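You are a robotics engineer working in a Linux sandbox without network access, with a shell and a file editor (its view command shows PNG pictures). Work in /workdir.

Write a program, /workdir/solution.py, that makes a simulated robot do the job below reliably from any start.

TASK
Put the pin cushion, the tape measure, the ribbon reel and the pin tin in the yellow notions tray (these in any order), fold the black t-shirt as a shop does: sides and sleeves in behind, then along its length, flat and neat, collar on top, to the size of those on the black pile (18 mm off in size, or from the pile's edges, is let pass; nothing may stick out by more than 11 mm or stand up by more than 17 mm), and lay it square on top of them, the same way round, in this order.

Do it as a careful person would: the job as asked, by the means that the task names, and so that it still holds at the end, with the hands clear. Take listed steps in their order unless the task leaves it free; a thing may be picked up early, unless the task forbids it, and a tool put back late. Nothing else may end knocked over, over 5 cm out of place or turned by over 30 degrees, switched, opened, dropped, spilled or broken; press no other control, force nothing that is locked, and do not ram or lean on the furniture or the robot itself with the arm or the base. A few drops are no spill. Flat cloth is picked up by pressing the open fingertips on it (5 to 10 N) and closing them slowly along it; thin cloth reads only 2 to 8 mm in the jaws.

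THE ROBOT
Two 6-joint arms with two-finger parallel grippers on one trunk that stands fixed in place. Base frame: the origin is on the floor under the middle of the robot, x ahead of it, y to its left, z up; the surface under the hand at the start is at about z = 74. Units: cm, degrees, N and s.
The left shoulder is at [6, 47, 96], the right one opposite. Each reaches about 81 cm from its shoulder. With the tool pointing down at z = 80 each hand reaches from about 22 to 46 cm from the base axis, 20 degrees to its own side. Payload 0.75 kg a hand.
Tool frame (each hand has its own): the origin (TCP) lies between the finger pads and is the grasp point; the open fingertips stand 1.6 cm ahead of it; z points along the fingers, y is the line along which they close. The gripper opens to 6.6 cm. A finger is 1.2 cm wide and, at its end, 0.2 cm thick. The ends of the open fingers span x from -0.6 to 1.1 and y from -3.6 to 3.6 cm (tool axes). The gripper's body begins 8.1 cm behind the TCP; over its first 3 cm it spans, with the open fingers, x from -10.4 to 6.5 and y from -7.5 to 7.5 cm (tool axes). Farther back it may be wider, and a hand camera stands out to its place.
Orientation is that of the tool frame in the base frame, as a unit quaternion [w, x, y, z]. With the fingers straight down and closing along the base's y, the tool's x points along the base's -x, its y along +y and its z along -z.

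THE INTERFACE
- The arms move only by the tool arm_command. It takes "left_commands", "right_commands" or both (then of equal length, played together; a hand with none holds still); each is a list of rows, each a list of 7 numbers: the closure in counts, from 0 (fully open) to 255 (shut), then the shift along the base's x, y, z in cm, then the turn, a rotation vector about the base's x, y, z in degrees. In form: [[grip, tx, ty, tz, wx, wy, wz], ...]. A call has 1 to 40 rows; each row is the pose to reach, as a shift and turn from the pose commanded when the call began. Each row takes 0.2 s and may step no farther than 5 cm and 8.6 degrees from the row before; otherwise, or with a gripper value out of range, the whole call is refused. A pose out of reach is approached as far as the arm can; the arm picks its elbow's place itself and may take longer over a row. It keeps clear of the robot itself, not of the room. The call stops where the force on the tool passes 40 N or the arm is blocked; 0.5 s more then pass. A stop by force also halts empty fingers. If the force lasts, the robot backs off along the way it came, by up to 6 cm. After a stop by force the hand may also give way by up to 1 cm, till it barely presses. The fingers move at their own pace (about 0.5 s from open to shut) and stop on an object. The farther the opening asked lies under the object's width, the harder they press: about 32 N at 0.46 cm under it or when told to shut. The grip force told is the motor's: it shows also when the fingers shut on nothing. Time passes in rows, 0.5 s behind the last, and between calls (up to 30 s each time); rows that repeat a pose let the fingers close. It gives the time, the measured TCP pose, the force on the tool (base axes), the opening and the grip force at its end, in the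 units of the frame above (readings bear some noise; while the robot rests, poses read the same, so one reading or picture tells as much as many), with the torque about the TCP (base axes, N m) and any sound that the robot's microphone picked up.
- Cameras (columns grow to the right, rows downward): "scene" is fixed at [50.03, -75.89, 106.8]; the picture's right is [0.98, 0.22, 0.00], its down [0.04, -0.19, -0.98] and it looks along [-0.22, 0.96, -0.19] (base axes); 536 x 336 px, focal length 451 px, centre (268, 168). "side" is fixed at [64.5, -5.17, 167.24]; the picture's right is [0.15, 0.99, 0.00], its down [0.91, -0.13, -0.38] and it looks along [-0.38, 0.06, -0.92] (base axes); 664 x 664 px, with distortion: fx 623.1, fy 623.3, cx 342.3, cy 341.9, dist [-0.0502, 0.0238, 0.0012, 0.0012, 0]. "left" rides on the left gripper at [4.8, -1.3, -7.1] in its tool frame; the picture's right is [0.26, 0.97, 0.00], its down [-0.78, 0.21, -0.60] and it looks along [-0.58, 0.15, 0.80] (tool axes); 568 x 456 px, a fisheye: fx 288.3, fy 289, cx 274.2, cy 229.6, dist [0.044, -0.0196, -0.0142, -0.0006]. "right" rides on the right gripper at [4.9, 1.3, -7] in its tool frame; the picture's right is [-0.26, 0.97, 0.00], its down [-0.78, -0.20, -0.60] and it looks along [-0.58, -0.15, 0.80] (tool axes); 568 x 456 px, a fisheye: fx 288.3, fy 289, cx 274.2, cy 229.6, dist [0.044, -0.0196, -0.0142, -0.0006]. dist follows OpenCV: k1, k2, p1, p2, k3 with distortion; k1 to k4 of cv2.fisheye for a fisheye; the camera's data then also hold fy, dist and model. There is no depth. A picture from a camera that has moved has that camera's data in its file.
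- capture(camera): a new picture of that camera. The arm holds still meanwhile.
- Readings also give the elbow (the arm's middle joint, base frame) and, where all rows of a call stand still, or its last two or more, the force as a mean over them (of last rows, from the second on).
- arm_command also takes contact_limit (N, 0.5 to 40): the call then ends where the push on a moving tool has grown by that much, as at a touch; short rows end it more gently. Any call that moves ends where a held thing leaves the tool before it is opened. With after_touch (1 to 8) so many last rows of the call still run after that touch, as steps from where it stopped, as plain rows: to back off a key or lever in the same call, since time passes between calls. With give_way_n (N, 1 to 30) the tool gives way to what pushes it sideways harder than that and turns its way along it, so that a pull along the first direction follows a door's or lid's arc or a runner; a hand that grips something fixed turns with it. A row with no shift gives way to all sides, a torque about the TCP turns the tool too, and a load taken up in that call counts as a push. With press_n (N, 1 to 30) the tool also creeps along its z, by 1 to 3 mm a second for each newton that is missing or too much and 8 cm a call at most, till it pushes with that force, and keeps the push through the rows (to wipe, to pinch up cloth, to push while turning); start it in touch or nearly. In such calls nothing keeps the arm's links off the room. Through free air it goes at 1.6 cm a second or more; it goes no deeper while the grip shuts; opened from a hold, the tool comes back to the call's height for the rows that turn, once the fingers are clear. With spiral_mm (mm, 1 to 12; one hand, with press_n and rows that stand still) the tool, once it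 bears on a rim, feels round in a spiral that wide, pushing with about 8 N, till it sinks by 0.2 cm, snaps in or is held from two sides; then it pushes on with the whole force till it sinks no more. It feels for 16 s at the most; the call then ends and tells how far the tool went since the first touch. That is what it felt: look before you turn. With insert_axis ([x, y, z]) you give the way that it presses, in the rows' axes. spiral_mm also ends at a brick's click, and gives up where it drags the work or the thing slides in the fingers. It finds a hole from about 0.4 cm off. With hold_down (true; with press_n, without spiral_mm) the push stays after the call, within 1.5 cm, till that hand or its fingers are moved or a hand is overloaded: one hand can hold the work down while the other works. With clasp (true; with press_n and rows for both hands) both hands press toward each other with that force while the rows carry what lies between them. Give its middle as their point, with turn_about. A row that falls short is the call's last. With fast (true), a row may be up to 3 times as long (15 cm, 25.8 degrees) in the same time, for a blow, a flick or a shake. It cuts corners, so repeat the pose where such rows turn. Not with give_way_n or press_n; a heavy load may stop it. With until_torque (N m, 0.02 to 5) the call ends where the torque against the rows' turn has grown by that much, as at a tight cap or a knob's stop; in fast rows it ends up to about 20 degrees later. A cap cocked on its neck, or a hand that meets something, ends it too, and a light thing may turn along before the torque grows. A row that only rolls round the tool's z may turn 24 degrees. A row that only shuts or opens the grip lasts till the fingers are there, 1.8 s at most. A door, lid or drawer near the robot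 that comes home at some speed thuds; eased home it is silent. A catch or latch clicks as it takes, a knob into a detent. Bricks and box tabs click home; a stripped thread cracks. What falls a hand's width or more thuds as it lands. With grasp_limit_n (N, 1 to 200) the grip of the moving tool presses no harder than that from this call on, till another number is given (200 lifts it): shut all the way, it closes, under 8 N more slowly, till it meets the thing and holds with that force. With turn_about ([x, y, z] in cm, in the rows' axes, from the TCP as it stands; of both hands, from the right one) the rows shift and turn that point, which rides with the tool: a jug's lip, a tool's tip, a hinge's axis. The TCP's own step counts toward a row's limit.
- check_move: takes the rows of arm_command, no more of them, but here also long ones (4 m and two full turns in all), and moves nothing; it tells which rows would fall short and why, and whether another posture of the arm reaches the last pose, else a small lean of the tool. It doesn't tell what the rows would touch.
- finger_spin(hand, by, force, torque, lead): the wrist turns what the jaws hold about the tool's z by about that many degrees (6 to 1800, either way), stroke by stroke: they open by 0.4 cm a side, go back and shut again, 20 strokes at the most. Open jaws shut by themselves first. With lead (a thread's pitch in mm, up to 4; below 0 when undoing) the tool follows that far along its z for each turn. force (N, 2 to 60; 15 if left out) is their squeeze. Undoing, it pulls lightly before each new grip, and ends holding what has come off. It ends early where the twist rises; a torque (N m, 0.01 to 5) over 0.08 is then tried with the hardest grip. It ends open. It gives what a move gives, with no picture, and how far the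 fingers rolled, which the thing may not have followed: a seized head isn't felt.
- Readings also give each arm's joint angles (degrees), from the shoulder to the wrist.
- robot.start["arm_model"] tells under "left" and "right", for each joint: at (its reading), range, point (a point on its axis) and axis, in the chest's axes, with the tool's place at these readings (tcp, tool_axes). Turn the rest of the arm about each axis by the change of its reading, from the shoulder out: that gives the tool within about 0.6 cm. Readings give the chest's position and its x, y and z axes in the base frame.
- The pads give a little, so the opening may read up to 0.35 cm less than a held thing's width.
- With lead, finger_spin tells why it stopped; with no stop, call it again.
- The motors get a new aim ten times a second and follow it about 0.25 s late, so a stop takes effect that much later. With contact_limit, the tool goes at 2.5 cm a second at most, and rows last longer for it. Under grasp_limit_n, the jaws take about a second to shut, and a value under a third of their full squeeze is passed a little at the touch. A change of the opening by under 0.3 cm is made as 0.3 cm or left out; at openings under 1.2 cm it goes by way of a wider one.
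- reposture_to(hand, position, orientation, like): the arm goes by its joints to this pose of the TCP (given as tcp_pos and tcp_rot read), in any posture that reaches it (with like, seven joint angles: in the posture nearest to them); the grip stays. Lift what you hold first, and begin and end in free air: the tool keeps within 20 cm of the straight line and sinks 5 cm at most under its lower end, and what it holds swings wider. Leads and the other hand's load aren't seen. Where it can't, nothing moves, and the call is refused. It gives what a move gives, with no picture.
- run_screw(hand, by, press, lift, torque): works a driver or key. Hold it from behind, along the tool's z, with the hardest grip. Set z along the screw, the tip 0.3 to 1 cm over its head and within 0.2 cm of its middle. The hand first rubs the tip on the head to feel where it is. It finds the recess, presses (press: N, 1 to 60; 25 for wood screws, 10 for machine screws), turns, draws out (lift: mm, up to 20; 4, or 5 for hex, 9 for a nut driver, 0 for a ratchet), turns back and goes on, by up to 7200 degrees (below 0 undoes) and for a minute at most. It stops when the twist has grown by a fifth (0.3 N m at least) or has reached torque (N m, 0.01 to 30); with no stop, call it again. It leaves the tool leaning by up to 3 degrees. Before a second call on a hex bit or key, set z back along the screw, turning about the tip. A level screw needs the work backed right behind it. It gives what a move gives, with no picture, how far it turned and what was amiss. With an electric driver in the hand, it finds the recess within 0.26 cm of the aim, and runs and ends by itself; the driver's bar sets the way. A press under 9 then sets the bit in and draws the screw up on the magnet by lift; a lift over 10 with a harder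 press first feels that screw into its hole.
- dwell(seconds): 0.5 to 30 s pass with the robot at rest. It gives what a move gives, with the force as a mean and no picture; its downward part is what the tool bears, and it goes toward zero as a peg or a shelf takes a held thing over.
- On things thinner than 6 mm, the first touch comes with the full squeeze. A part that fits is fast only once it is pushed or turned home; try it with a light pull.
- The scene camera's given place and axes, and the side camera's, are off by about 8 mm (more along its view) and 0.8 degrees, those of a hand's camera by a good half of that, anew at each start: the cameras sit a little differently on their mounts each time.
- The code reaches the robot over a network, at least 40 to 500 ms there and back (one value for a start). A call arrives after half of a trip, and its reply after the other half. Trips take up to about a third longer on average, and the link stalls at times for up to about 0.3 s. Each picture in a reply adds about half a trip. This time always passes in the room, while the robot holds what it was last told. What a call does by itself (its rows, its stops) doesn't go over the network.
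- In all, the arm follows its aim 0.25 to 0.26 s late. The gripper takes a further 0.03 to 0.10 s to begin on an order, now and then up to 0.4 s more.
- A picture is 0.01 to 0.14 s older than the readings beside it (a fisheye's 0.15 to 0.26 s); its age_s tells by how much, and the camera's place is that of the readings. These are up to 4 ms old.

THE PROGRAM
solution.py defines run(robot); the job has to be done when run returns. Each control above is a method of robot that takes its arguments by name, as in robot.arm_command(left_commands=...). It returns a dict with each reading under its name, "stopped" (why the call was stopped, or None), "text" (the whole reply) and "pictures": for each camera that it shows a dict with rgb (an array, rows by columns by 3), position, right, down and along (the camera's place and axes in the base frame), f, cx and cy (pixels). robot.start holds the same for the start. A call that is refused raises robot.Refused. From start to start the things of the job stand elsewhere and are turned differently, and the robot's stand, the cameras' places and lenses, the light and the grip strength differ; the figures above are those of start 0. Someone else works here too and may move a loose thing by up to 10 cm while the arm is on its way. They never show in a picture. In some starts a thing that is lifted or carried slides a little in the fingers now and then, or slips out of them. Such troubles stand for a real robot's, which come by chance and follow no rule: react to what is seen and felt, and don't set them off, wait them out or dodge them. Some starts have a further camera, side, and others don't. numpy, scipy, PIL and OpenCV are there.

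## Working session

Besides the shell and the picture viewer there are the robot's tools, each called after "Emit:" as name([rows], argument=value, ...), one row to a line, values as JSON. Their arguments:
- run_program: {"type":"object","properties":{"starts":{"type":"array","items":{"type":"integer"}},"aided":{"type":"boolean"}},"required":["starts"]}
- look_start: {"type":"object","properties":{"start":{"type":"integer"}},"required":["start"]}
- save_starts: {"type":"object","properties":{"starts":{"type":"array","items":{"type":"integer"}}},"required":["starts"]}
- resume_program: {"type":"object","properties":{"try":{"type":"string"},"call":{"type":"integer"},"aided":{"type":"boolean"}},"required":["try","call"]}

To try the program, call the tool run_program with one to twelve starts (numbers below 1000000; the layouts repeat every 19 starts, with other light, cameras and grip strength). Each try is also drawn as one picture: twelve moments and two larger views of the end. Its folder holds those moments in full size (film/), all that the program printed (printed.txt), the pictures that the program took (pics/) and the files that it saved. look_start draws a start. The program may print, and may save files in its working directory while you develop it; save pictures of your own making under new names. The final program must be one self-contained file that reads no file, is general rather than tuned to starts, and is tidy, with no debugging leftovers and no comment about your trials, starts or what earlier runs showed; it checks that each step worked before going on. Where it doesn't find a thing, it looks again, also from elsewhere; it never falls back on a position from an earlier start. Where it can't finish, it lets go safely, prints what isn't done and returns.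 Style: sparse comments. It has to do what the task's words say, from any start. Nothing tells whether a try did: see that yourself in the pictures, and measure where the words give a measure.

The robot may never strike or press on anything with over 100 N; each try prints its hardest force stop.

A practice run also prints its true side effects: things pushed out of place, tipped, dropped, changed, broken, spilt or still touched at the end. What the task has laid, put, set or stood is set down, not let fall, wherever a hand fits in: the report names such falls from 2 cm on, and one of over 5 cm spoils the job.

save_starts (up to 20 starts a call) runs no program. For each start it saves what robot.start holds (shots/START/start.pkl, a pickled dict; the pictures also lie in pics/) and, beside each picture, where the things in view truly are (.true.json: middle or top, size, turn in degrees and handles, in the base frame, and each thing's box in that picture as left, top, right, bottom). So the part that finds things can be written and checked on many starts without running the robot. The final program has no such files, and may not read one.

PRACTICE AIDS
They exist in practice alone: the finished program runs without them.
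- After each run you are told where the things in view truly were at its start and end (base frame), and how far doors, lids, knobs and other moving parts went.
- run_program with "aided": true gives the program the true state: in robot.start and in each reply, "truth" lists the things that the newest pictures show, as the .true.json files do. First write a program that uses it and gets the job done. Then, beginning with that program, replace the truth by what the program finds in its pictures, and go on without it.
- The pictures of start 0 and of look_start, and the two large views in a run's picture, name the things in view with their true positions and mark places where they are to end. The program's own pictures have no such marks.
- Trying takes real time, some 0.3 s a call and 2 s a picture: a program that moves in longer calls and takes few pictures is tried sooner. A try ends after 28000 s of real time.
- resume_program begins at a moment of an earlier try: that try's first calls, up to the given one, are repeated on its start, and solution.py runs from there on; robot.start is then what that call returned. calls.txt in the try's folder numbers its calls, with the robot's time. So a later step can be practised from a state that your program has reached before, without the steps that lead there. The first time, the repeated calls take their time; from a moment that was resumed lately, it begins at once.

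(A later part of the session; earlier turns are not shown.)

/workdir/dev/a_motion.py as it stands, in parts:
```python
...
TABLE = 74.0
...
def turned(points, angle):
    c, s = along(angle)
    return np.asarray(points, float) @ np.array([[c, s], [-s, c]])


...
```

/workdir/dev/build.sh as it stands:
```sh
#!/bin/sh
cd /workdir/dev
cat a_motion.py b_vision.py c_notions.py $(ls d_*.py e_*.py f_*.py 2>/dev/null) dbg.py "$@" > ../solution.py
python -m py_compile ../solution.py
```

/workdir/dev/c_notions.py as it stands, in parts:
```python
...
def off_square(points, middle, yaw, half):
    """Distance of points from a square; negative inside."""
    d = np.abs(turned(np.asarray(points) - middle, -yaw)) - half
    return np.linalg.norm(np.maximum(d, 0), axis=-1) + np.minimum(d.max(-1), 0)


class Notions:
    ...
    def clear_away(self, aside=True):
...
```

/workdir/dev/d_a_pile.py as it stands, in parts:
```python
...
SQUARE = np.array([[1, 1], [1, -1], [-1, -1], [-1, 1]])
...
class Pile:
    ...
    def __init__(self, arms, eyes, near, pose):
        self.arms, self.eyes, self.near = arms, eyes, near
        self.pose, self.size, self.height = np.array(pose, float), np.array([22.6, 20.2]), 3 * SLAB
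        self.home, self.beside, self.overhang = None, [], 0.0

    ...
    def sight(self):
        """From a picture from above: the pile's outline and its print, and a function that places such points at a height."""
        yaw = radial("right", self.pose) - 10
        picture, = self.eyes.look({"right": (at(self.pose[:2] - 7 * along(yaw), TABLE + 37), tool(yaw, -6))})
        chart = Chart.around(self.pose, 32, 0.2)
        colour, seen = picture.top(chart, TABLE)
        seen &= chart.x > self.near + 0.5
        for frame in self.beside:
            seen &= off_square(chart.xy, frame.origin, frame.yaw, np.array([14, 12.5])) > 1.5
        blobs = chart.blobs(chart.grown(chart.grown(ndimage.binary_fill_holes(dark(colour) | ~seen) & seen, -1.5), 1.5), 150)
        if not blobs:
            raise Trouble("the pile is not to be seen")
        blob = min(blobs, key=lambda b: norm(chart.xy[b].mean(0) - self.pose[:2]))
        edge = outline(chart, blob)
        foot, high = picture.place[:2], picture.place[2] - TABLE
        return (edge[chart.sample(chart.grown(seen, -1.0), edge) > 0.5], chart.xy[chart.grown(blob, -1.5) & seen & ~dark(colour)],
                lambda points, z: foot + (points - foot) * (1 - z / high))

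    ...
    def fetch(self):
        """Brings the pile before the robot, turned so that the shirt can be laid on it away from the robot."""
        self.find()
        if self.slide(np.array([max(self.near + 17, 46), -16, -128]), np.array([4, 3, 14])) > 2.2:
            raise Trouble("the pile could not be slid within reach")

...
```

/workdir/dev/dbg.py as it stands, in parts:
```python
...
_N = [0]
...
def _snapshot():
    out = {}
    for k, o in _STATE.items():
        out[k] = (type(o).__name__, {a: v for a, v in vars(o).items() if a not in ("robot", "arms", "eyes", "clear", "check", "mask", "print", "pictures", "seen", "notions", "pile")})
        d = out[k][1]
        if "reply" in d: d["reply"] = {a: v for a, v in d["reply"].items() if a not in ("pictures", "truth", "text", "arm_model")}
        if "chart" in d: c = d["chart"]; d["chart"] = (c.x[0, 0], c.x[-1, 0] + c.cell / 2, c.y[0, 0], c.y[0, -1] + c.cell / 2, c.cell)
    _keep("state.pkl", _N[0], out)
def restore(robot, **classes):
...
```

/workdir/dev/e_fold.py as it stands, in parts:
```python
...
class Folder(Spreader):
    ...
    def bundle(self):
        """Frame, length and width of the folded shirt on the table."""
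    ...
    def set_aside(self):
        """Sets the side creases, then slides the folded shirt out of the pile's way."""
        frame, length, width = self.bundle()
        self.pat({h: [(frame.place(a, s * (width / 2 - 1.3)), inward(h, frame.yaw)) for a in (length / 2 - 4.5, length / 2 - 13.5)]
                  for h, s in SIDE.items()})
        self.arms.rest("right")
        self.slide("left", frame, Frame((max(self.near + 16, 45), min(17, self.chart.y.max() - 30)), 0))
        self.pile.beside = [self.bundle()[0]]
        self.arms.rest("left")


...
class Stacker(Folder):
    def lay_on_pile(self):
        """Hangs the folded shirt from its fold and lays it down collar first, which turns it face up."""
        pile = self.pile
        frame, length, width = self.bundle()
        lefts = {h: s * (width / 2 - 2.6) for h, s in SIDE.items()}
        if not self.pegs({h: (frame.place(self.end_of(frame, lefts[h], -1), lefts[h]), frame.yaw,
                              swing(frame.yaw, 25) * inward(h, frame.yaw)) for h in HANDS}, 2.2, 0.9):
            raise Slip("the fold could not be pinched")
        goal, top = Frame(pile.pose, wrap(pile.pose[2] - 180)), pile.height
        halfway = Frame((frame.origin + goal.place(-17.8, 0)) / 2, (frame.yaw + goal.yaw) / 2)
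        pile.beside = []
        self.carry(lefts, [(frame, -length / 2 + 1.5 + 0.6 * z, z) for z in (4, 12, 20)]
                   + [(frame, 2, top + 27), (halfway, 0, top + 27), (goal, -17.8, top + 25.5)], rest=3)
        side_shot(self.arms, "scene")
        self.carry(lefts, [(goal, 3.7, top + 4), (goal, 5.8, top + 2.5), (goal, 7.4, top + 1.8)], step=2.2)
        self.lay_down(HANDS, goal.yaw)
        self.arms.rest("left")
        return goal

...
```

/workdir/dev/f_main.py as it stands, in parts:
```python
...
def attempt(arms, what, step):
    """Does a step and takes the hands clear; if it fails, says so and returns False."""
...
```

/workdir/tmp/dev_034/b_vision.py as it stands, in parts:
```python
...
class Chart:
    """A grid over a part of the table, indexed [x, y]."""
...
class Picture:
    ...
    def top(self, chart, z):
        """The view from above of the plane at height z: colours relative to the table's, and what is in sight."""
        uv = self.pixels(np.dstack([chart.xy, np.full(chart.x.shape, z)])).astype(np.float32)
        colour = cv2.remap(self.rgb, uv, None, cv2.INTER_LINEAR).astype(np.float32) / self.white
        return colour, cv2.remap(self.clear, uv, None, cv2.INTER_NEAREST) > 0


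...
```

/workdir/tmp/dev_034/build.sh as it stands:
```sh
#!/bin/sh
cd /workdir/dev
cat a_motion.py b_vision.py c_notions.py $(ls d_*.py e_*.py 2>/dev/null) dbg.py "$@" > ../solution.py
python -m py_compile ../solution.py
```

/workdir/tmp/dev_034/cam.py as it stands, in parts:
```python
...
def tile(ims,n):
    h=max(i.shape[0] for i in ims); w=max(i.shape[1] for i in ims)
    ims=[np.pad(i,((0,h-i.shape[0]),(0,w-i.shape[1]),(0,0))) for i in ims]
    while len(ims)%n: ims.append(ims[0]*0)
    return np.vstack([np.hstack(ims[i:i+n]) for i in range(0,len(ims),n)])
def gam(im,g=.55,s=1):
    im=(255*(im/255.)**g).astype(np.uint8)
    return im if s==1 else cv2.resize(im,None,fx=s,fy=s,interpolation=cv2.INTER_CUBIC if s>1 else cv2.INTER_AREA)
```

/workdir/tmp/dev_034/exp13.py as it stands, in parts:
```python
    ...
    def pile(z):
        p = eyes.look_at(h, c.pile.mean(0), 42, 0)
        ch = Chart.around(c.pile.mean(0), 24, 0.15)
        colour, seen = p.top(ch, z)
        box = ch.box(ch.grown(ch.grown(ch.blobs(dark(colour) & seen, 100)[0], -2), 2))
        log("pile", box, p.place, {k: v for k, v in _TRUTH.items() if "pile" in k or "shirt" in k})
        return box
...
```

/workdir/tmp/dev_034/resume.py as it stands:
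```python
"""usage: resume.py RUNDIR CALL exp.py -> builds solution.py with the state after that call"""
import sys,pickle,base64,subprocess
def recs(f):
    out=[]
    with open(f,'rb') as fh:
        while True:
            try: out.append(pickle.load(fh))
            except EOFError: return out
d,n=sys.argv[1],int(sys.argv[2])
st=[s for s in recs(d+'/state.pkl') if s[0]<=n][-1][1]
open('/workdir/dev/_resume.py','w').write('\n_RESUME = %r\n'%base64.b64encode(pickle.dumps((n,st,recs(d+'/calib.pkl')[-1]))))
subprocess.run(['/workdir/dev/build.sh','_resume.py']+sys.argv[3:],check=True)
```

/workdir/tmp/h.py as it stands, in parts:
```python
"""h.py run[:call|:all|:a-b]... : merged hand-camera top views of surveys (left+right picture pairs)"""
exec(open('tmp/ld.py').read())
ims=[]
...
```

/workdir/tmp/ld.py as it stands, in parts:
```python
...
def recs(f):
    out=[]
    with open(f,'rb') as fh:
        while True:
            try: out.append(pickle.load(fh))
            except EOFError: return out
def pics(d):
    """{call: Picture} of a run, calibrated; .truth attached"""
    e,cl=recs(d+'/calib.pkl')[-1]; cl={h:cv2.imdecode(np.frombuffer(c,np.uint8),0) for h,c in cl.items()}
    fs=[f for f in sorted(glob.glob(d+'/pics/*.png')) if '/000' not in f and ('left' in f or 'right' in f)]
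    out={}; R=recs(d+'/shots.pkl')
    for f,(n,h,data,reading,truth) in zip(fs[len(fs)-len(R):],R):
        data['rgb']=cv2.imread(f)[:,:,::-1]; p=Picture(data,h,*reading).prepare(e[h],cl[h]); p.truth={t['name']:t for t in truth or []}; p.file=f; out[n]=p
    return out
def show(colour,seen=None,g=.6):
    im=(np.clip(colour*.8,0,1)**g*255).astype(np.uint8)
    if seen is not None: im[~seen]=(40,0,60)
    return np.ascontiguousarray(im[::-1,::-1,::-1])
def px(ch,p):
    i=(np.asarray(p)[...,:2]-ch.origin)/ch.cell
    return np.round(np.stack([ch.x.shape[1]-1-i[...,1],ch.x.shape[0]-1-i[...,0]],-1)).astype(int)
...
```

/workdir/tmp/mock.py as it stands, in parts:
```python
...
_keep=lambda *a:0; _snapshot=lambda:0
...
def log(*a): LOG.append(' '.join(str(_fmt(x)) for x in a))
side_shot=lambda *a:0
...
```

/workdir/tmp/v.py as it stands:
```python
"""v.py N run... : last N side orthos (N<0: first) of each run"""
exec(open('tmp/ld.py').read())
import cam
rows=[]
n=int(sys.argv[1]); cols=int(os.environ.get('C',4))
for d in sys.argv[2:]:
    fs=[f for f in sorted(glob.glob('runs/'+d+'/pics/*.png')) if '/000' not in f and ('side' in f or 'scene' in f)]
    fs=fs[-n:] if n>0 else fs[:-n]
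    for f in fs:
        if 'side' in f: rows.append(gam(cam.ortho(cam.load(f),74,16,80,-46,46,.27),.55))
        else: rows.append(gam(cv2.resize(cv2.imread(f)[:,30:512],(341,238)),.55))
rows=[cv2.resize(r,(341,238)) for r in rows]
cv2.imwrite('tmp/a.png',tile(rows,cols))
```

```bash
cd /workdir; sed -i 's/np.array(\[max(self.near + 17, 46), -16, -128\]), np.array(\[4, 3, 14\])/np.array([max(self.near + 16, 45), -14.5, -146]), np.array([3, 2.5, 11])/' dev/d_a_pile.py; cat > dev/exp25.py <<'E'


def run(robot):
    S = restore(robot, cloth=Stacker)
    c, arms, notions = S["cloth"], S["arms"], S["notions"]
    c.fold = c.set_aside
    attempt(arms, "shirt", c.stack)
    attempt(arms, "pile", c.pile.put_back)
    if attempt(arms, "putting the tray back", notions.put_back_tray):
        attempt(arms, "keeping the notions in the tray", lambda: notions.clear_away(aside=False))
    side_shot(arms)
    side_shot(arms, "scene")
E
dev/build.sh; T=lay_on_pile python tmp/mock.py | tail -12 | cut -c1-250; python dev/resume.py runs/034_start8 195 exp25.py; tail -3 runs/034_start8/calls.txt
```

```text
left [([38, 18, 105], 13, -1), ([38, 24, 89], 22, 54), ([38, 25, 77], 17, 89)]
right [([38, -7, 104], 15, 13), ([38, 5, 89], 30, -11), ([38, 9, 78], 35, -16)]
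left [([39, 25, 77], 17, 90)]
right [([39, 9, 77], 35, -18)]
left [([41, 25, 79], 21, 97), ([47, 26, 90], 25, 88), ([51, 26, 103], 25, 76), ([48, 19, 111], 25, 56), ([40, 4, 110], 25, 26), ([34, -10, 109], 43, 0), ([31, -17, 109], 51, -16)]
right [([40, 9, 79], 29, -39), ([46, 8, 91], 36, -49), ([51, 8, 104], 54, -60), ([49, 0, 111], 48, -63), ([45, -13, 111], 25, -68), ([42, -26, 109], 24, -95), ([40, -33, 109], 24, -109)]
left [([38, -13, 100], 43, -5), ([46, -9, 92], 35, 5), ([53, -4, 85], 33, 14)]
right [([48, -28, 100], 24, -110), ([55, -23, 91], 24, -109), ([62, -19, 85], 27, -112)]
left [([53, -4, 85], 33, 14), ([56, -2, 94], 39, 18)]
right [([62, -19, 85], 27, -112), ([64, -17, 93], 36, -116)]
left [([45, 14, 100], 22, -9), ([34, 32, 107], 1, -28)]
0 324 [  50.   -60.  -349.7] 7
193 326.4 s capture
194 326.6 s capture
195 326.7 s capture
```

Emit:
resume_program(try="034_start8", call=195, aided=true)

```text
start 8: the program crashed; ended at 330 s after 2 calls; force stops 0; side effects: none; picture: runs/035_start8/film.png
truly, at the start (base frame, cm): pin cushion middle [44.6, 26.8, 75.6], turned -107.0 degrees; yellow notions tray top [62.7, 12.9, 74.4], turned 95.0 degrees; tape measure middle [45.6, 9.7, 75.0], turned -17.0 degrees; ribbon reel middle [42.0, 18.3, 75.1], turned 62.0 degrees; pin tin middle [42.6, 0.4, 75.0], turned -133.0 degrees; black t-shirt middle [57.2, -29.6, 77.0], its own corners (two of the hem, then the upper outer ends) [[49.5, -27.4, 74.2], [56.0, -32.5, 74.4], [55.8, -38.2, 74.1], [52.0, -20.5, 74.1]], the middle of its top edge [67.1, -32.4, 74.9], 18% lying open; notions tray middle [62.7, 12.9, 75.5], turned -85.0 degrees
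truly, at the end (base frame, cm): pin cushion middle [67.6, 37.7, 76.0], turned -88.0 degrees; yellow notions tray top [63.6, 40.9, 74.4], turned 91.0 degrees; tape measure middle [67.0, 44.6, 75.4], turned 24.0 degrees; ribbon reel middle [60.5, 37.6, 75.5], turned 90.0 degrees; pin tin middle [60.9, 44.4, 75.4], turned -93.0 degrees; black t-shirt middle [51.2, 1.2, 75.2], its own corners (two of the hem, then the upper outer ends) [[61.9, -2.2, 74.4], [64.0, 4.2, 74.1], [52.4, -0.6, 75.6], [50.8, 4.9, 75.7]], the middle of its top edge [62.8, 1.1, 74.2], 26% lying open; notions tray middle [63.6, 40.9, 75.5], turned -89.0 degrees
~~~~~~~~~~~~^^^^^^^^^^^^^^^^^^^^^^^^^^^^^^^^^^^^^^^^^^^^^^^^^^^^^^^^^^^^^^^^
  File "solution.py", line 460, in look
    self.arms.move({h: [(p, r, OPEN)] for h, (p, r) in poses.items()}, rest=2)
    ~~~~~~~~~~~~~~^^^^^^^^^^^^^^^^^^^^^^^^^^^^^^^^^^^^^^^^^^^^^^^^^^^^^^^^^^^^
  File "solution.py", line 229, in move
    done = all(self.play(sent[first:first + 40], options) for first in range(1, len(sent), 40))
  File "solution.py", line 229, in <genexpr>
    done = all(self.play(sent[first:first + 40], options) for first in range(1, len(sent), 40))
               ~~~~~~~~~^^^^^^^^^^^^^^^^^^^^^^^^^^^^^^^^^
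  File "solution.py", line 1618, in _play1
    _snapshot()
    ~~~~~~~~~^^
  File "solution.py", line 1584, in _snapshot
    _keep("state.pkl", _N[0], out)
    ~~~~~^^^^^^^^^^^^^^^^^^^^^^^^^
  File "solution.py", line 1574, in _keep
    _pickle.dump(what, f)
    ~~~~~~~~~~~~^^^^^^^^^
_pickle.PicklingError: Can't pickle <class '<run_path>.Stacker'>: import of module '<run_path>' failed

During handling of the above exception, another exception occurred:

Traceback (most recent call last):
  File "solution.py", line 1662, in run
    attempt(arms, "shirt", c.stack)
    ~~~~~~~^^^^^^^^^^^^^^^^^^^^^^^^
  File "solution.py", line 1537, in attempt
    arms.withdraw()
    ~~~~~~~~~~~~~^^
  File "solution.py", line 282, in withdraw
    self.rest(h)
    ~~~~~~~~~^^^
  File "solution.py", line 268, in rest
    if not self.move({hand: [(lifted, None, None), (tip, rot, OPEN)]}):
           ~~~~~~~~~^^^^^^^^^^^^^^^^^^^^^^^^^^^^^^^^^^^^^^^^^^^^^^^^^^
  File "solution.py", line 229, in move
    done = all(self.play(sent[first:first + 40], options) for first in range(1, len(sent), 40))
  File "solution.py", line 229, in <genexpr>
    done = all(self.play(sent[first:first + 40], options) for first in range(1, len(sent), 40))
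               ~~~~~~~~~^^^^^^^^^^^^^^^^^^^^^^^^^^^^^^^^^
  File "solution.py", line 1618, in _play1
    _snapshot()
    ~~~~~~~~~^^
  File "solution.py", line 1584, in _snapshot
    _keep("state.pkl", _N[0], out)
    ~~~~~^^^^^^^^^^^^^^^^^^^^^^^^^
  File "solution.py", line 1574, in _keep
    _pickle.dump(what, f)
    ~~~~~~~~~~~~^^^^^^^^^
_pickle.PicklingError: Can't pickle <class '<run_path>.Stacker'>: import of module '<run_path>' failed
```

```bash
cd /workdir; python - <<'E'
def sub(f,a,b):
    s=open(f).read(); assert a in s,(f,a); open(f,'w').write(s.replace(a,b))
sub('dev/dbg.py','"pictures", "seen",','"pictures", "seen", "fold",')
sub('dev/dbg.py','''    _keep("state.pkl", _N[0], out)''','''    try: _pickle.dumps(out)
    except Exception as e: return log("NOSNAP", e)
    _keep("state.pkl", _N[0], out)''')
sub('dev/d_a_pile.py','''        for frame in self.beside:
            seen &= off_square(chart.xy, frame.origin, frame.yaw, np.array([14, 12.5])) > 1.5
''','''        if self.beside:
            seen &= off_square(chart.xy, *self.beside, np.array([14, 12.5])) > 1.5
''')
sub('dev/d_a_pile.py','self.home, self.beside, self.overhang = None, [], 0.0','self.home, self.beside, self.overhang = None, None, 0.0')
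sub('dev/e_fold.py','''        self.pile.beside = [self.bundle()[0]]
''','''        frame = self.bundle()[0]
        self.pile.beside = frame.origin, frame.yaw
''')
sub('dev/e_fold.py','pile.beside = []','pile.beside = None')
E
python dev/resume.py runs/034_start8 195 exp25.py; python tmp/mock.py | tail -2
```

```text
  LACK right 4.1 [ 46. -43.  94.] ['push', 'move', '<genexpr>']
0 324 [  50.   -60.  -349.7] 7
```

Emit:
resume_program(try="034_start8", call=195, aided=true)

```text
start 8: the program ran to its end; ended at 662 s after 151 calls; force stops 0; side effects: none; picture: runs/036_start8/film.png
truly, at the start (base frame, cm): pin cushion middle [44.6, 26.8, 75.6], turned -107.0 degrees; yellow notions tray top [62.7, 12.9, 74.4], turned 95.0 degrees; tape measure middle [45.6, 9.7, 75.0], turned -17.0 degrees; ribbon reel middle [42.0, 18.3, 75.1], turned 62.0 degrees; pin tin middle [42.6, 0.4, 75.0], turned -133.0 degrees; black t-shirt middle [57.2, -29.6, 77.0], its own corners (two of the hem, then the upper outer ends) [[49.5, -27.4, 74.2], [56.0, -32.5, 74.4], [55.8, -38.2, 74.1], [52.0, -20.5, 74.1]], the middle of its top edge [67.1, -32.4, 74.9], 18% lying open; notions tray middle [62.7, 12.9, 75.5], turned -85.0 degrees
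truly, at the end (base frame, cm): pin cushion middle [68.2, 10.1, 76.0], turned -82.0 degrees; yellow notions tray top [64.0, 12.9, 74.4], turned 95.0 degrees; tape measure middle [66.9, 16.9, 75.4], turned 28.0 degrees; ribbon reel middle [61.1, 9.4, 75.5], turned 95.0 degrees; pin tin middle [60.9, 16.2, 75.4], turned -88.0 degrees; black t-shirt middle [63.3, -61.3, 80.8], its own corners (two of the hem, then the upper outer ends) [[75.3, -53.3, 76.8], [66.4, -71.6, 76.2], [68.9, -69.2, 77.4], [64.9, -62.5, 81.7]], the middle of its top edge [72.3, -61.9, 75.4], 29% lying open
```

```bash
cd /workdir; grep -E "BUNDLE|PUSH|PILE|SLIP|NOTOK|TEXT|pic side|pic scene" runs/036_start8/log.txt | cut -c1-250; cat runs/036_start8/printed.txt; python tmp/v.py 16 036_start8
```

```text
[   4] BUNDLE [52.68, 0.56] -3.59 24.55 20.06 10.23
[   5] #199 pic side {'own_corners': [[61.9, -2.2, 74.4], [64.0, 4.2, 74.1], [52.4, -0.6, 75.6], [50.8, 4.9, 75.7]], 'neck': [62.8, 1.1, 74.2], 'lies_open': 0.26, 'top_z': 78.1}
[  46] BUNDLE [45.46, 16.09] -0.36 24.31 20.51 10.52
[  47] #206 pic side {'own_corners': [[54.9, 13.6, 74.4], [56.5, 20.2, 74.2], [45.4, 14.7, 75.6], [43.3, 20.2, 75.3]], 'neck': [55.6, 17.0, 74.2], 'lies_open': 0.26, 'top_z': 77.7}
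[  52] PILE [58.03, -60.41, -17.55] [22.13, 19.89] [0, 0] [[59.4, -60.3, -18.0], [58.7, -60.9, -15.0], [58.7, -59.7, -16.0]]
[  56] PUSH [1.0, 6.9, 14.0, 15.75] expect [54.33, -45.35, 17.14]
[  73] PILE [55.88, -45.63, 12.12] [22.13, 19.88] [63.81, -55.16, 75.89, 107.14, 2.2] [[57.9, -45.0, 10.0], [57.0, -44.6, 15.0], [56.4, -44.7, 14.0]]
[  77] PUSH [1.0, -6.9, 14.0, 12.0] expect [56.86, -34.25, -49.93]
[  96] PILE [58.07, -36.08, -47.15] [22.13, 19.89] [45.74, -37.99, 75.43, 40.07, 6.6] [[58.6, -36.5, -46.0], [58.6, -35.6, -44.0], [58.8, -35.2, -45.0]]
[  97] PUSH [2.0, -6.9, 14.0, 12.0] expect [53.27, -25.75, -111.0]
[ 115] PILE [56.3, -27.87, -89.24] [22.14, 19.92] [42.66, -34.65, 74.89, 69.0, 2.51] [[56.2, -29.0, -86.0], [56.9, -28.4, -83.0], [57.1, -27.2, -88.0]]
[ 117] PUSH [2.0, -6.9, 14.0, 4.5] expect [56.08, -23.4, -113.19]
[ 130] PILE [56.23, -22.49, -106.57] [22.16, 19.94] [47.06, -32.9, 74.77, 66.81, 6.6] [[54.7, -22.5, 256.0], [55.2, -22.3, 259.0], [57.0, -21.7, 254.0]]
[ 131] PUSH [3.0, -4.6, 0.0, 15.75] expect [43.83, -13.3, -146.47]
[ 148] PILE [46.36, -13.14, -168.19] [22.19, 19.94] [46.28, -25.26, 74.69, 123.53, 1.6] [[44.7, -13.1, 200.0], [45.2, -12.9, 200.0], [46.6, -12.5, 193.0]]
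[ 148] PUSH [1.0, 6.9, 0.0, 4.5] expect [47.92, -17.34, -151.09]
[ 160] PILE [46.7, -17.21, -150.37] [22.21, 19.95] [36.77, -9.97, 75.11, -63.23, 3.38] [[46.0, -16.8, 213.0], [46.5, -16.7, 213.0], [47.6, -16.2, 207.0]]
[ 160] PUSH [3.0, 2.3, 0.0, 3.0] expect [45.13, -14.65, -146.57]
[ 175] PILE [45.66, -15.07, -149.41] [22.23, 19.96] [53.28, -23.02, 74.86, 122.95, 6.6] [[45.1, -15.1, 213.0], [45.4, -14.7, 214.0], [46.5, -14.1, 208.0]]
[ 179] BUNDLE [45.22, 16.11] -0.27 24.35 20.48 10.26
[ 180] #248 pic side {'own_corners': [[54.9, 13.6, 74.4], [56.5, 20.2, 74.2], [45.4, 14.7, 75.6], [43.3, 20.2, 75.3]], 'neck': [55.6, 17.0, 74.2], 'lies_open': 0.26, 'top_z': 77.7}
[ 244] #252 pic scene {'own_corners': [[34.4, -31.9, 83.4], [29.6, -12.0, 82.4], [28.9, -18.5, 84.7], [30.0, -23.8, 91.9]], 'neck': [30.3, -26.1, 81.7], 'lies_open': 0.12, 'top_z': 107.0}
[ 297] ONPILE [-1.09, 0.0] -3.96 [24.03, 24.47] 1.44 [-2.2, -0.99]
[ 299] #258 pic side {'own_corners': [[40.7, -30.8, 78.3], [31.9, -11.6, 77.5], [33.1, -15.8, 78.8], [41.5, -16.7, 81.8]], 'neck': [35.4, -23.2, 76.7], 'lies_open': 0.31, 'top_z': 83.4}
[ 299] #259 pic scene {'own_corners': [[40.7, -30.8, 78.3], [31.9, -11.6, 77.5], [33.1, -15.8, 78.8], [41.5, -16.7, 81.8]], 'neck': [35.4, -23.2, 76.7], 'lies_open': 0.31, 'top_z': 83.4}
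[ 346] ONPILE [-1.14, -0.0] -3.96 [23.71, 24.42] 1.68 [-2.27, -0.9]
[ 347] #264 pic side {'own_corners': [[40.8, -30.9, 78.3], [31.9, -11.7, 77.5], [33.1, -15.8, 78.8], [41.5, -16.6, 81.6]], 'neck': [35.6, -23.1, 76.6], 'lies_open': 0.32, 'top_z': 83.3}
[ 347] #265 pic scene {'own_corners': [[40.8, -30.9, 78.3], [31.9, -11.7, 77.5], [33.1, -15.8, 78.8], [41.5, -16.6, 81.6]], 'neck': [35.6, -23.1, 76.6], 'lies_open': 0.32, 'top_z': 83.3}
[ 361] ONPILE [-0.99, 0.03] -3.62 [23.84, 24.42] 1.63 [-1.94, -0.92]
[ 362] #269 pic side {'own_corners': [[40.8, -30.9, 78.3], [31.9, -11.7, 77.5], [33.1, -15.8, 78.8], [41.6, -16.5, 81.7]], 'neck': [35.6, -23.1, 76.6], 'lies_open': 0.32, 'top_z': 83.3}
[ 363] #270 pic scene {'own_corners': [[40.8, -30.9, 78.3], [31.9, -11.7, 77.5], [33.1, -15.8, 78.8], [41.6, -16.5, 81.7]], 'neck': [35.6, -23.1, 76.6], 'lies_open': 0.32, 'top_z': 83.3}
[ 375] ONPILE [-0.95, 0.06] -3.07 [23.81, 24.4] 1.59 [-1.82, -0.95]
[ 377] #274 pic side {'own_corners': [[40.9, -30.9, 78.4], [31.9, -11.7, 77.5], [33.1, -15.8, 78.8], [41.7, -16.5, 81.7]], 'neck': [35.7, -23.1, 76.6], 'lies_open': 0.32, 'top_z': 83.3}
[ 377] #275 pic scene {'own_corners': [[40.9, -30.9, 78.4], [31.9, -11.7, 77.5], [33.1, -15.8, 78.8], [41.7, -16.5, 81.7]], 'neck': [35.7, -23.1, 76.6], 'lies_open': 0.32, 'top_z': 83.3}
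[ 392] PILE [44.76, -15.5, -152.08] [22.23, 19.96] [53.28, -23.02, 74.86, 122.95, 6.6] [[45.1, -15.1, 213.0], [45.4, -14.7, 214.0], [46.5, -14.1, 208.0]]
[ 394] PUSH [1.0, 4.6, -14.0, 12.0] expect [51.88, -24.74, -104.71]
[ 470] PILE [51.59, -22.64, -98.69] [22.24, 19.95] [39.87, -25.39, 75.5, -14.71, 6.6] [[50.6, -21.2, 256.0], [51.0, -21.2, 261.0], [52.4, -20.2, 257.0]]
[ 472] PUSH [0.0, 0.0, -14.0, 28.0] expect [51.72, -49.89, -52.73]
[ 627] PILE [57.96, -45.13, -49.54] [22.24, 19.94] [44.33, -39.77, 74.93, -52.73, 1.66] [[57.1, -44.7, -52.0], [57.3, -44.3, -48.0], [57.7, -44.1, -49.0]]
[ 627] PUSH [0.0, 6.9, -14.0, 4.0] expect [60.36, -48.3, -28.23]
[ 668] PILE [60.9, -48.47, -32.88] [22.25, 19.92] [47.25, -46.21, 74.82, -28.23, 6.6] [[60.7, -47.7, -37.0], [60.8, -47.4, -33.0], [61.0, -47.2, -35.0]]
[ 668] PUSH [3.0, 4.6, 14.0, 12.0] expect [58.2, -60.14, -21.23]
[ 745] PILE [58.31, -60.58, -4.44] [22.25, 19.92] [57.8, -47.51, 74.67, 248.77, 2.07] [[58.5, -59.1, -16.0], [58.6, -59.1, -13.0], [58.8, -58.9, -13.0]]
[ 745] PUSH [3.0, -6.9, 0.0, 2.02] expect [58.02, -62.58, -12.13]
[ 798] PILE [57.53, -63.19, -10.78] [22.25, 19.89] [65.91, -52.29, 74.96, 258.83, 2.89] [[58.1, -60.7, -21.0], [58.1, -61.0, -19.0], [58.2, -61.3, -19.0]]
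[ 798] PUSH [1.0, -4.6, 0.0, 2.7] expect [58.2, -60.58, -17.62]
[ 846] PILE [58.14, -61.72, -19.56] [22.26, 19.87] [50.29, -70.12, 74.78, 73.24, 6.6] [[58.1, -60.6, -21.0], [58.2, -60.8, -19.0], [58.5, -60.4, -22.0]]
[ 846] PUSH [1.0, 4.6, 14.0, 1.35] expect [58.26, -60.38, -18.25]
[ 902] PILE [58.46, -60.69, -18.43] [22.27, 19.84] [58.79, -72.99, 74.86, 71.09, 2.92] [[58.2, -60.5, -21.0], [58.2, -60.6, -18.0], [58.6, -59.8, -19.0]]
[ 961] #345 pic side {'own_corners': [[75.3, -53.3, 76.8], [66.4, -71.6, 76.2], [68.9, -69.2, 77.4], [64.9, -62.5, 81.7]], 'neck': [72.3, -61.9, 75.4], 'lies_open': 0.29, 'top_z': 83.7}
[ 962] #346 pic scene {'own_corners': [[75.3, -53.3, 76.8], [66.4, -71.6, 76.2], [68.9, -69.2, 77.4], [64.9, -62.5, 81.7]], 'neck': [72.3, -61.9, 75.4], 'lies_open': 0.29, 'top_z': 83.7}
```

View /workdir/tmp/a.png

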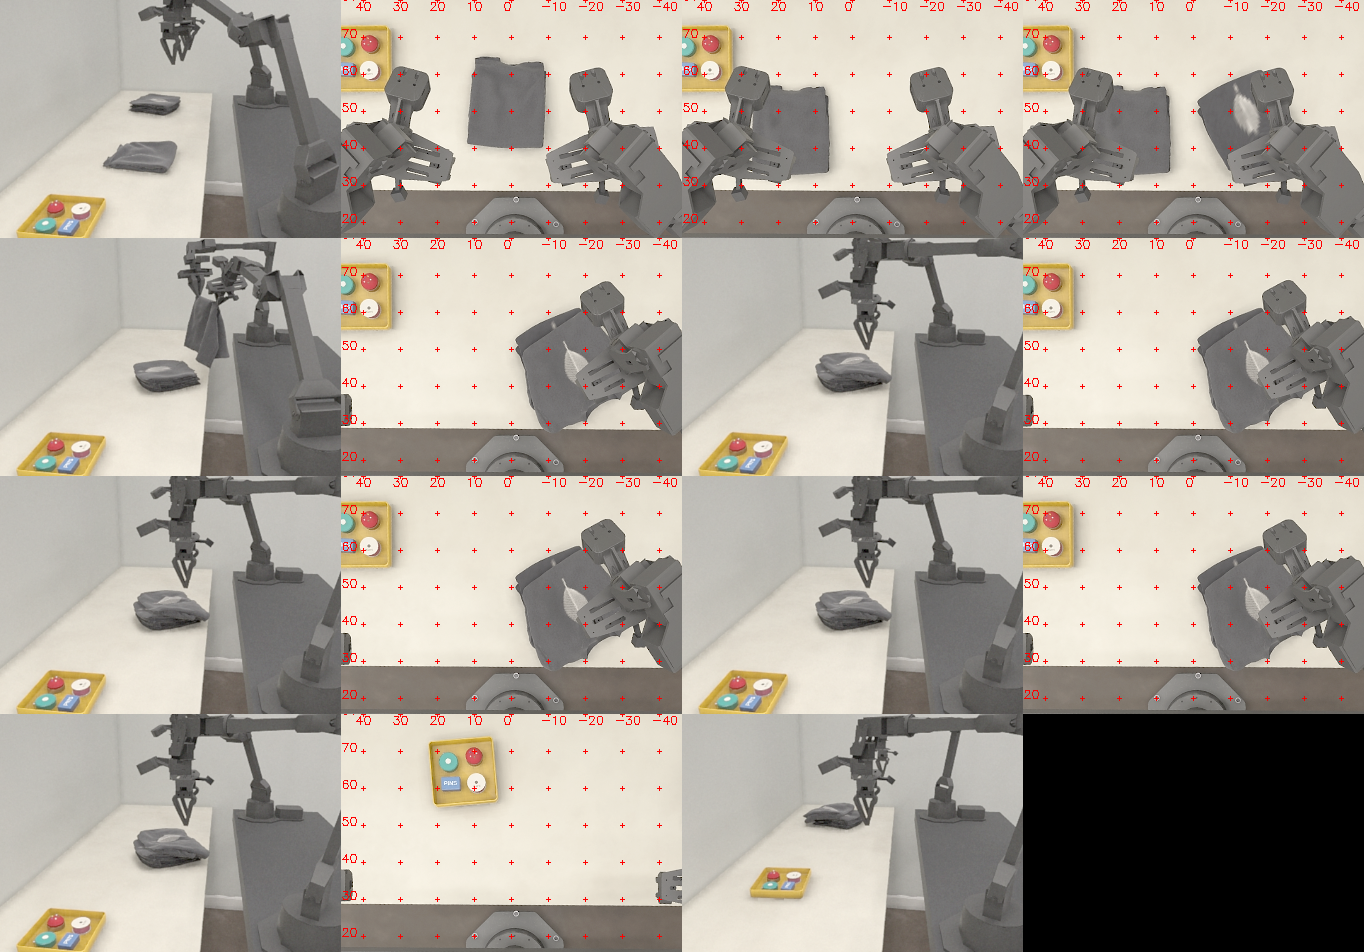

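```bash
cd /workdir; cat > tmp/op.py <<'E'
"""op.py run:call ... : hand view at pile-top height; run:sN = crop of the N-th scene picture"""
exec(open('tmp/ld.py').read())
ims=[]; S=int(os.environ.get('S',440))
for a in sys.argv[1:]:
    d,n=a.split(':'); 
    if n[0]=='s':
        f=[f for f in sorted(glob.glob('runs/'+d+'/pics/*scene.png')) if '/000' not in f][int(n[1:])]
        x0,y0,w=[int(v) for v in os.environ.get('R','170 70 200').split()]
        ims.append(cv2.resize(gam(cv2.imread(f),.5)[y0:y0+w,x0:x0+w],(S,S),interpolation=cv2.INTER_CUBIC)); continue
    P=pics('runs/'+d); p=P[max(k for k in P if k<=int(n))]
    sl=sorted([t for t in p.truth.values() if 'folded' in t['name']],key=lambda t:t['centre'][2])[-1]
    c,yaw=np.array(sl['centre'][:2]),sl['yaw']+90
    ch=Chart(-19,19,-19,19,38/S); w=Chart(0,1,0,1,1); w.xy,w.x=c+turned(ch.xy,yaw),ch.x
    col,seen=p.top(w,TABLE+float(os.environ.get('Z',7.3))); im=show(col*2,seen,.9)
    cv2.polylines(im,[px(ch,SQUARE*[12.2,10.75])],True,(0,0,255))
    t=p.truth.get('black t-shirt')
    for i,q in enumerate(t['own_corners']+[t['neck']]): cv2.putText(im,'%s %.1f'%('0123N'[i],q[2]-80.2),tuple((px(ch,turned(np.array(q[:2])-c,-yaw))+[-4,4]).tolist()),0,.42,(0,160,0),1)
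    cv2.putText(im,'%s top %.1f'%(a[4:],t['top_z']-80.2),(5,14),0,.45,(255,0,0)); ims.append(im)
cv2.imwrite('tmp/a.png',tile(ims,int(os.environ.get('C',3))))
E
python tmp/op.py 036_start8:s1 036_start8:s2 036_start8:257 036_start8:273 036_start8:326; sed -n '/#248/,/#257/p' runs/036_start8/log.txt | cut -c8-150; python - <<'E'
import pickle
exec(open('tmp/ld.py').read())
R=recs('runs/036_start8/shots.pkl'); print([t for t in R[-12][4] if 'folded' in t['name'] or 'shirt' in t['name']])
E
```

```text
#248 pic side {'own_corners': [[54.9, 13.6, 74.4], [56.5, 20.2, 74.2], [45.4, 14.7, 75.6], [43.3, 20.2, 75.3]], 'neck': [55.6, 17.0, 74.2], 'li
#249 t=464.9 l 16 to [34.2, 23.8, 75.1] tilt 13 err [0.0, 0.2, -0.1] F [-2, 2, 3] w 3.1   
#249 t=464.9 r 16 to [34.2, 8.5, 74.8] tilt 34 err [0.0, 0.0, 0.5] F [-2, -3, 2] w 3.1   
#250 t=466.5 l 5 to [35.1, 23.8, 74.4] tilt 13 err [0.2, -0.3, 0.3] F [-4, 2, 12] w 0.22 {'grasp_limit_n': 200}  
#250 t=466.5 r 5 to [35.1, 8.5, 74.1] tilt 34 err [-0.2, 0.7, 1.3] F [-2, -4, 8] w 0.62 {'grasp_limit_n': 200}  
#251 t=474.3 l 36 to [26.5, -17.5, 105.7] tilt 43 err [0.1, -0.0, -0.1] F [-2, 7, -3] w 0.19   
#251 t=474.3 r 36 to [34.2, -30.7, 105.7] tilt 24 err [-0.1, 0.1, 0.4] F [3, 1, 0] w 0.51   
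#252 pic scene {'own_corners': [[34.4, -31.9, 83.4], [29.6, -12.0, 82.4], [28.9, -18.5, 84.7], [30.0, -23.8, 91.9]], 'neck': [30.3, -26.1, 81.7
#253 t=478.6 l 18 to [48.1, -4.7, 82.0] tilt 24 err [-0.2, -0.1, -0.0] F [-3, 5, 0] w 0.19   
#253 t=478.6 r 18 to [55.9, -17.9, 82.0] tilt 24 err [-0.1, 0.2, 0.6] F [-7, -4, 2] w 0.54   
#254 t=481.6 l 7 to [51.2, -2.9, 89.0] tilt 26 err [-0.1, 0.0, -0.5] F [6, -7, 0] w 2.4   
#254 t=481.6 r 7 to [58.9, -16.1, 89.0] tilt 26 err [-0.0, 0.3, -0.0] F [1, 0, -1] w 2.43   
#255 t=484.6 l 12 to [34.0, 32.0, 104.0] tilt 0 err [0.0, 0.1, 0.1] F [2, 0, 1] w 6.56   
#256 t=488.4 r 16 to [39.5, -18.4, 111.0] tilt 4 err [0.0, 0.0, 0.2] F [-4, -4, -3] w 6.59   
#257 pic right {'own_corners': [[40.7, -30.8, 78.3], [31.9, -11.6, 77.5], [33.1, -15.8, 78.8], [41.5, -16.7, 81.8]], 'neck': [35.4, -23.2, 76.7
[{'name': 'black t-shirt', 'centre': [65.0, -49.4, 80.8], 'corners': [[51.3, -52.2, 81.5], [67.4, -65.1, 77.7], [79.6, -45.0, 79.8], [59.1, -35.4, 81.9]], 'top_z': 83.3, 'own_corners': [[78.6, -45.1, 76.8], [65.7, -60.8, 76.6], [68.9, -58.5, 77.9], [66.3, -50.8, 81.7]], 'lies_open': 0.31, 'neck': [74.0, -52.3, 75.8]}, {'name': 'folded black t-shirt', 'centre': [61.0, -47.2, 79.2], 'size': [21.5, 24.4, 2.1], 'yaw': -125.0, 'tilt': 0, 'foot_top_z': [78.1, 80.2]}, {'name': 'folded black t-shirt', 'centre': [60.8, -47.4, 77.1], 'size': [21.5, 24.4, 2.1], 'yaw': -123.0, 'tilt': 0, 'foot_top_z': [75.9, 78.3]}, {'name': 'folded black t-shirt', 'centre': [60.7, -47.7, 75.0], 'size': [21.5, 24.4, 2.1], 'yaw': -127.0, 'tilt': 0, 'foot_top_z': [73.8, 76.2]}]Traceback (most recent call last):
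  File "/workdir/tmp/op.py", line 11, in <module>
    sl=sorted([t for t in p.truth.values() if 'folded' in t['name']],key=lambda t:t['centre'][2])[-1]
       ~~~~~~~~~~~~~~~~~~~~~~~~~~~~~~~~~~~~~~~~~~~~~~~~~~~~~~~~~~~~~~~~~~~~~~~~~~~~~~~~~~~~~~~~~~^^^^
IndexError: list index out of range
```

View /workdir/tmp/a.png

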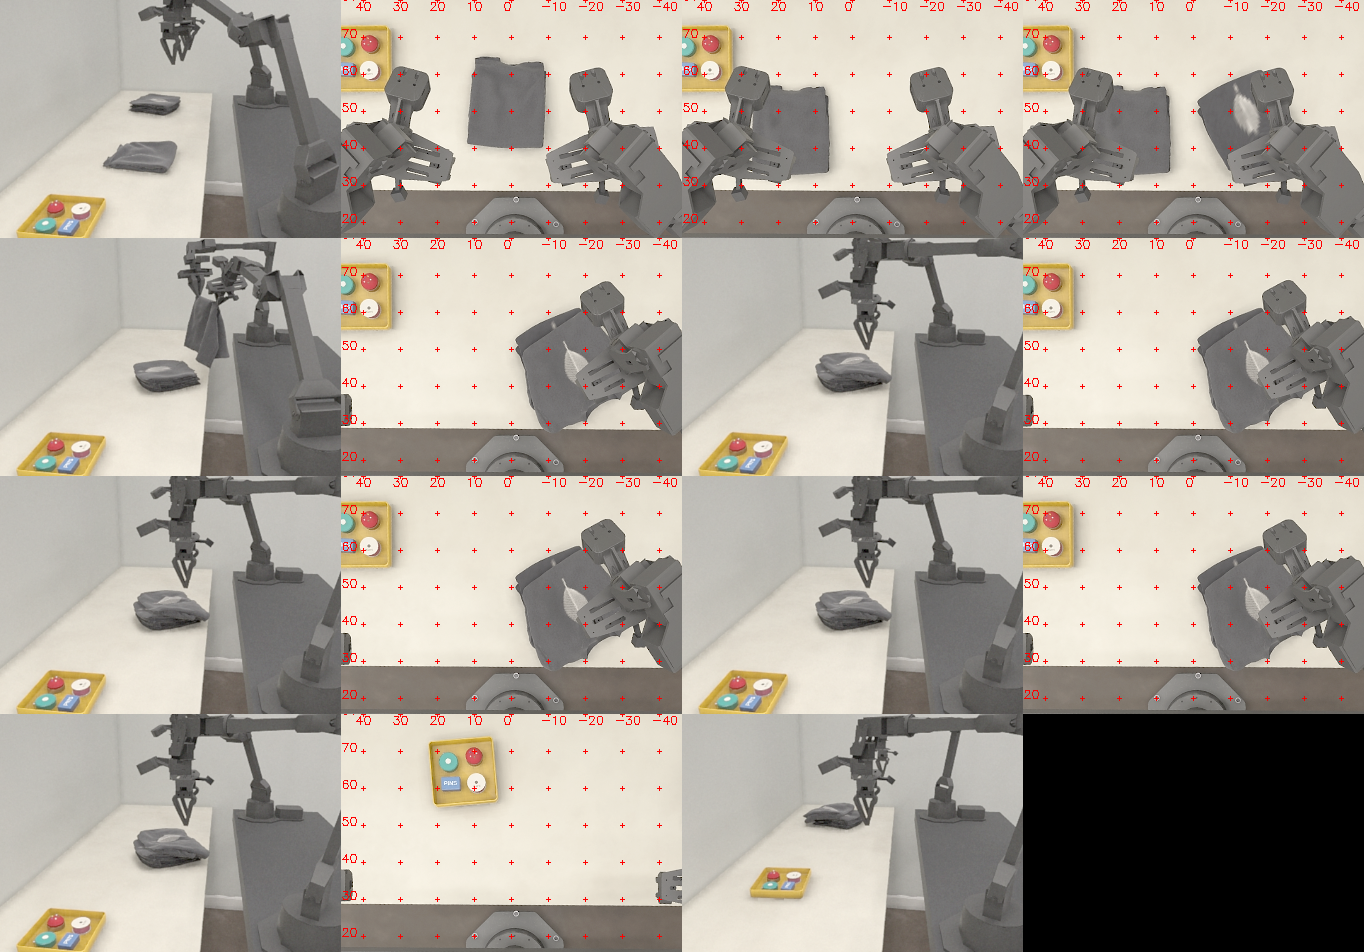

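```bash
cd /workdir; python - <<'E'
s=open('tmp/op.py').read()
s=s.replace("    sl=sorted([t for t in p.truth.values() if 'folded' in t['name']],key=lambda t:t['centre'][2])[-1]\n","    sl=[t for r in recs('runs/'+d+'/shots.pkl') if r[0]<=int(n) for t in r[4] or [] if 'folded' in t['name'] and t['centre'][2]>78.5][-1]\n")
open('tmp/op.py','w').write(s)
E
python tmp/op.py 036_start8:s1 036_start8:s2 036_start8:s5 036_start8:257 036_start8:273 036_start8:326
```

```text
(no output)
```

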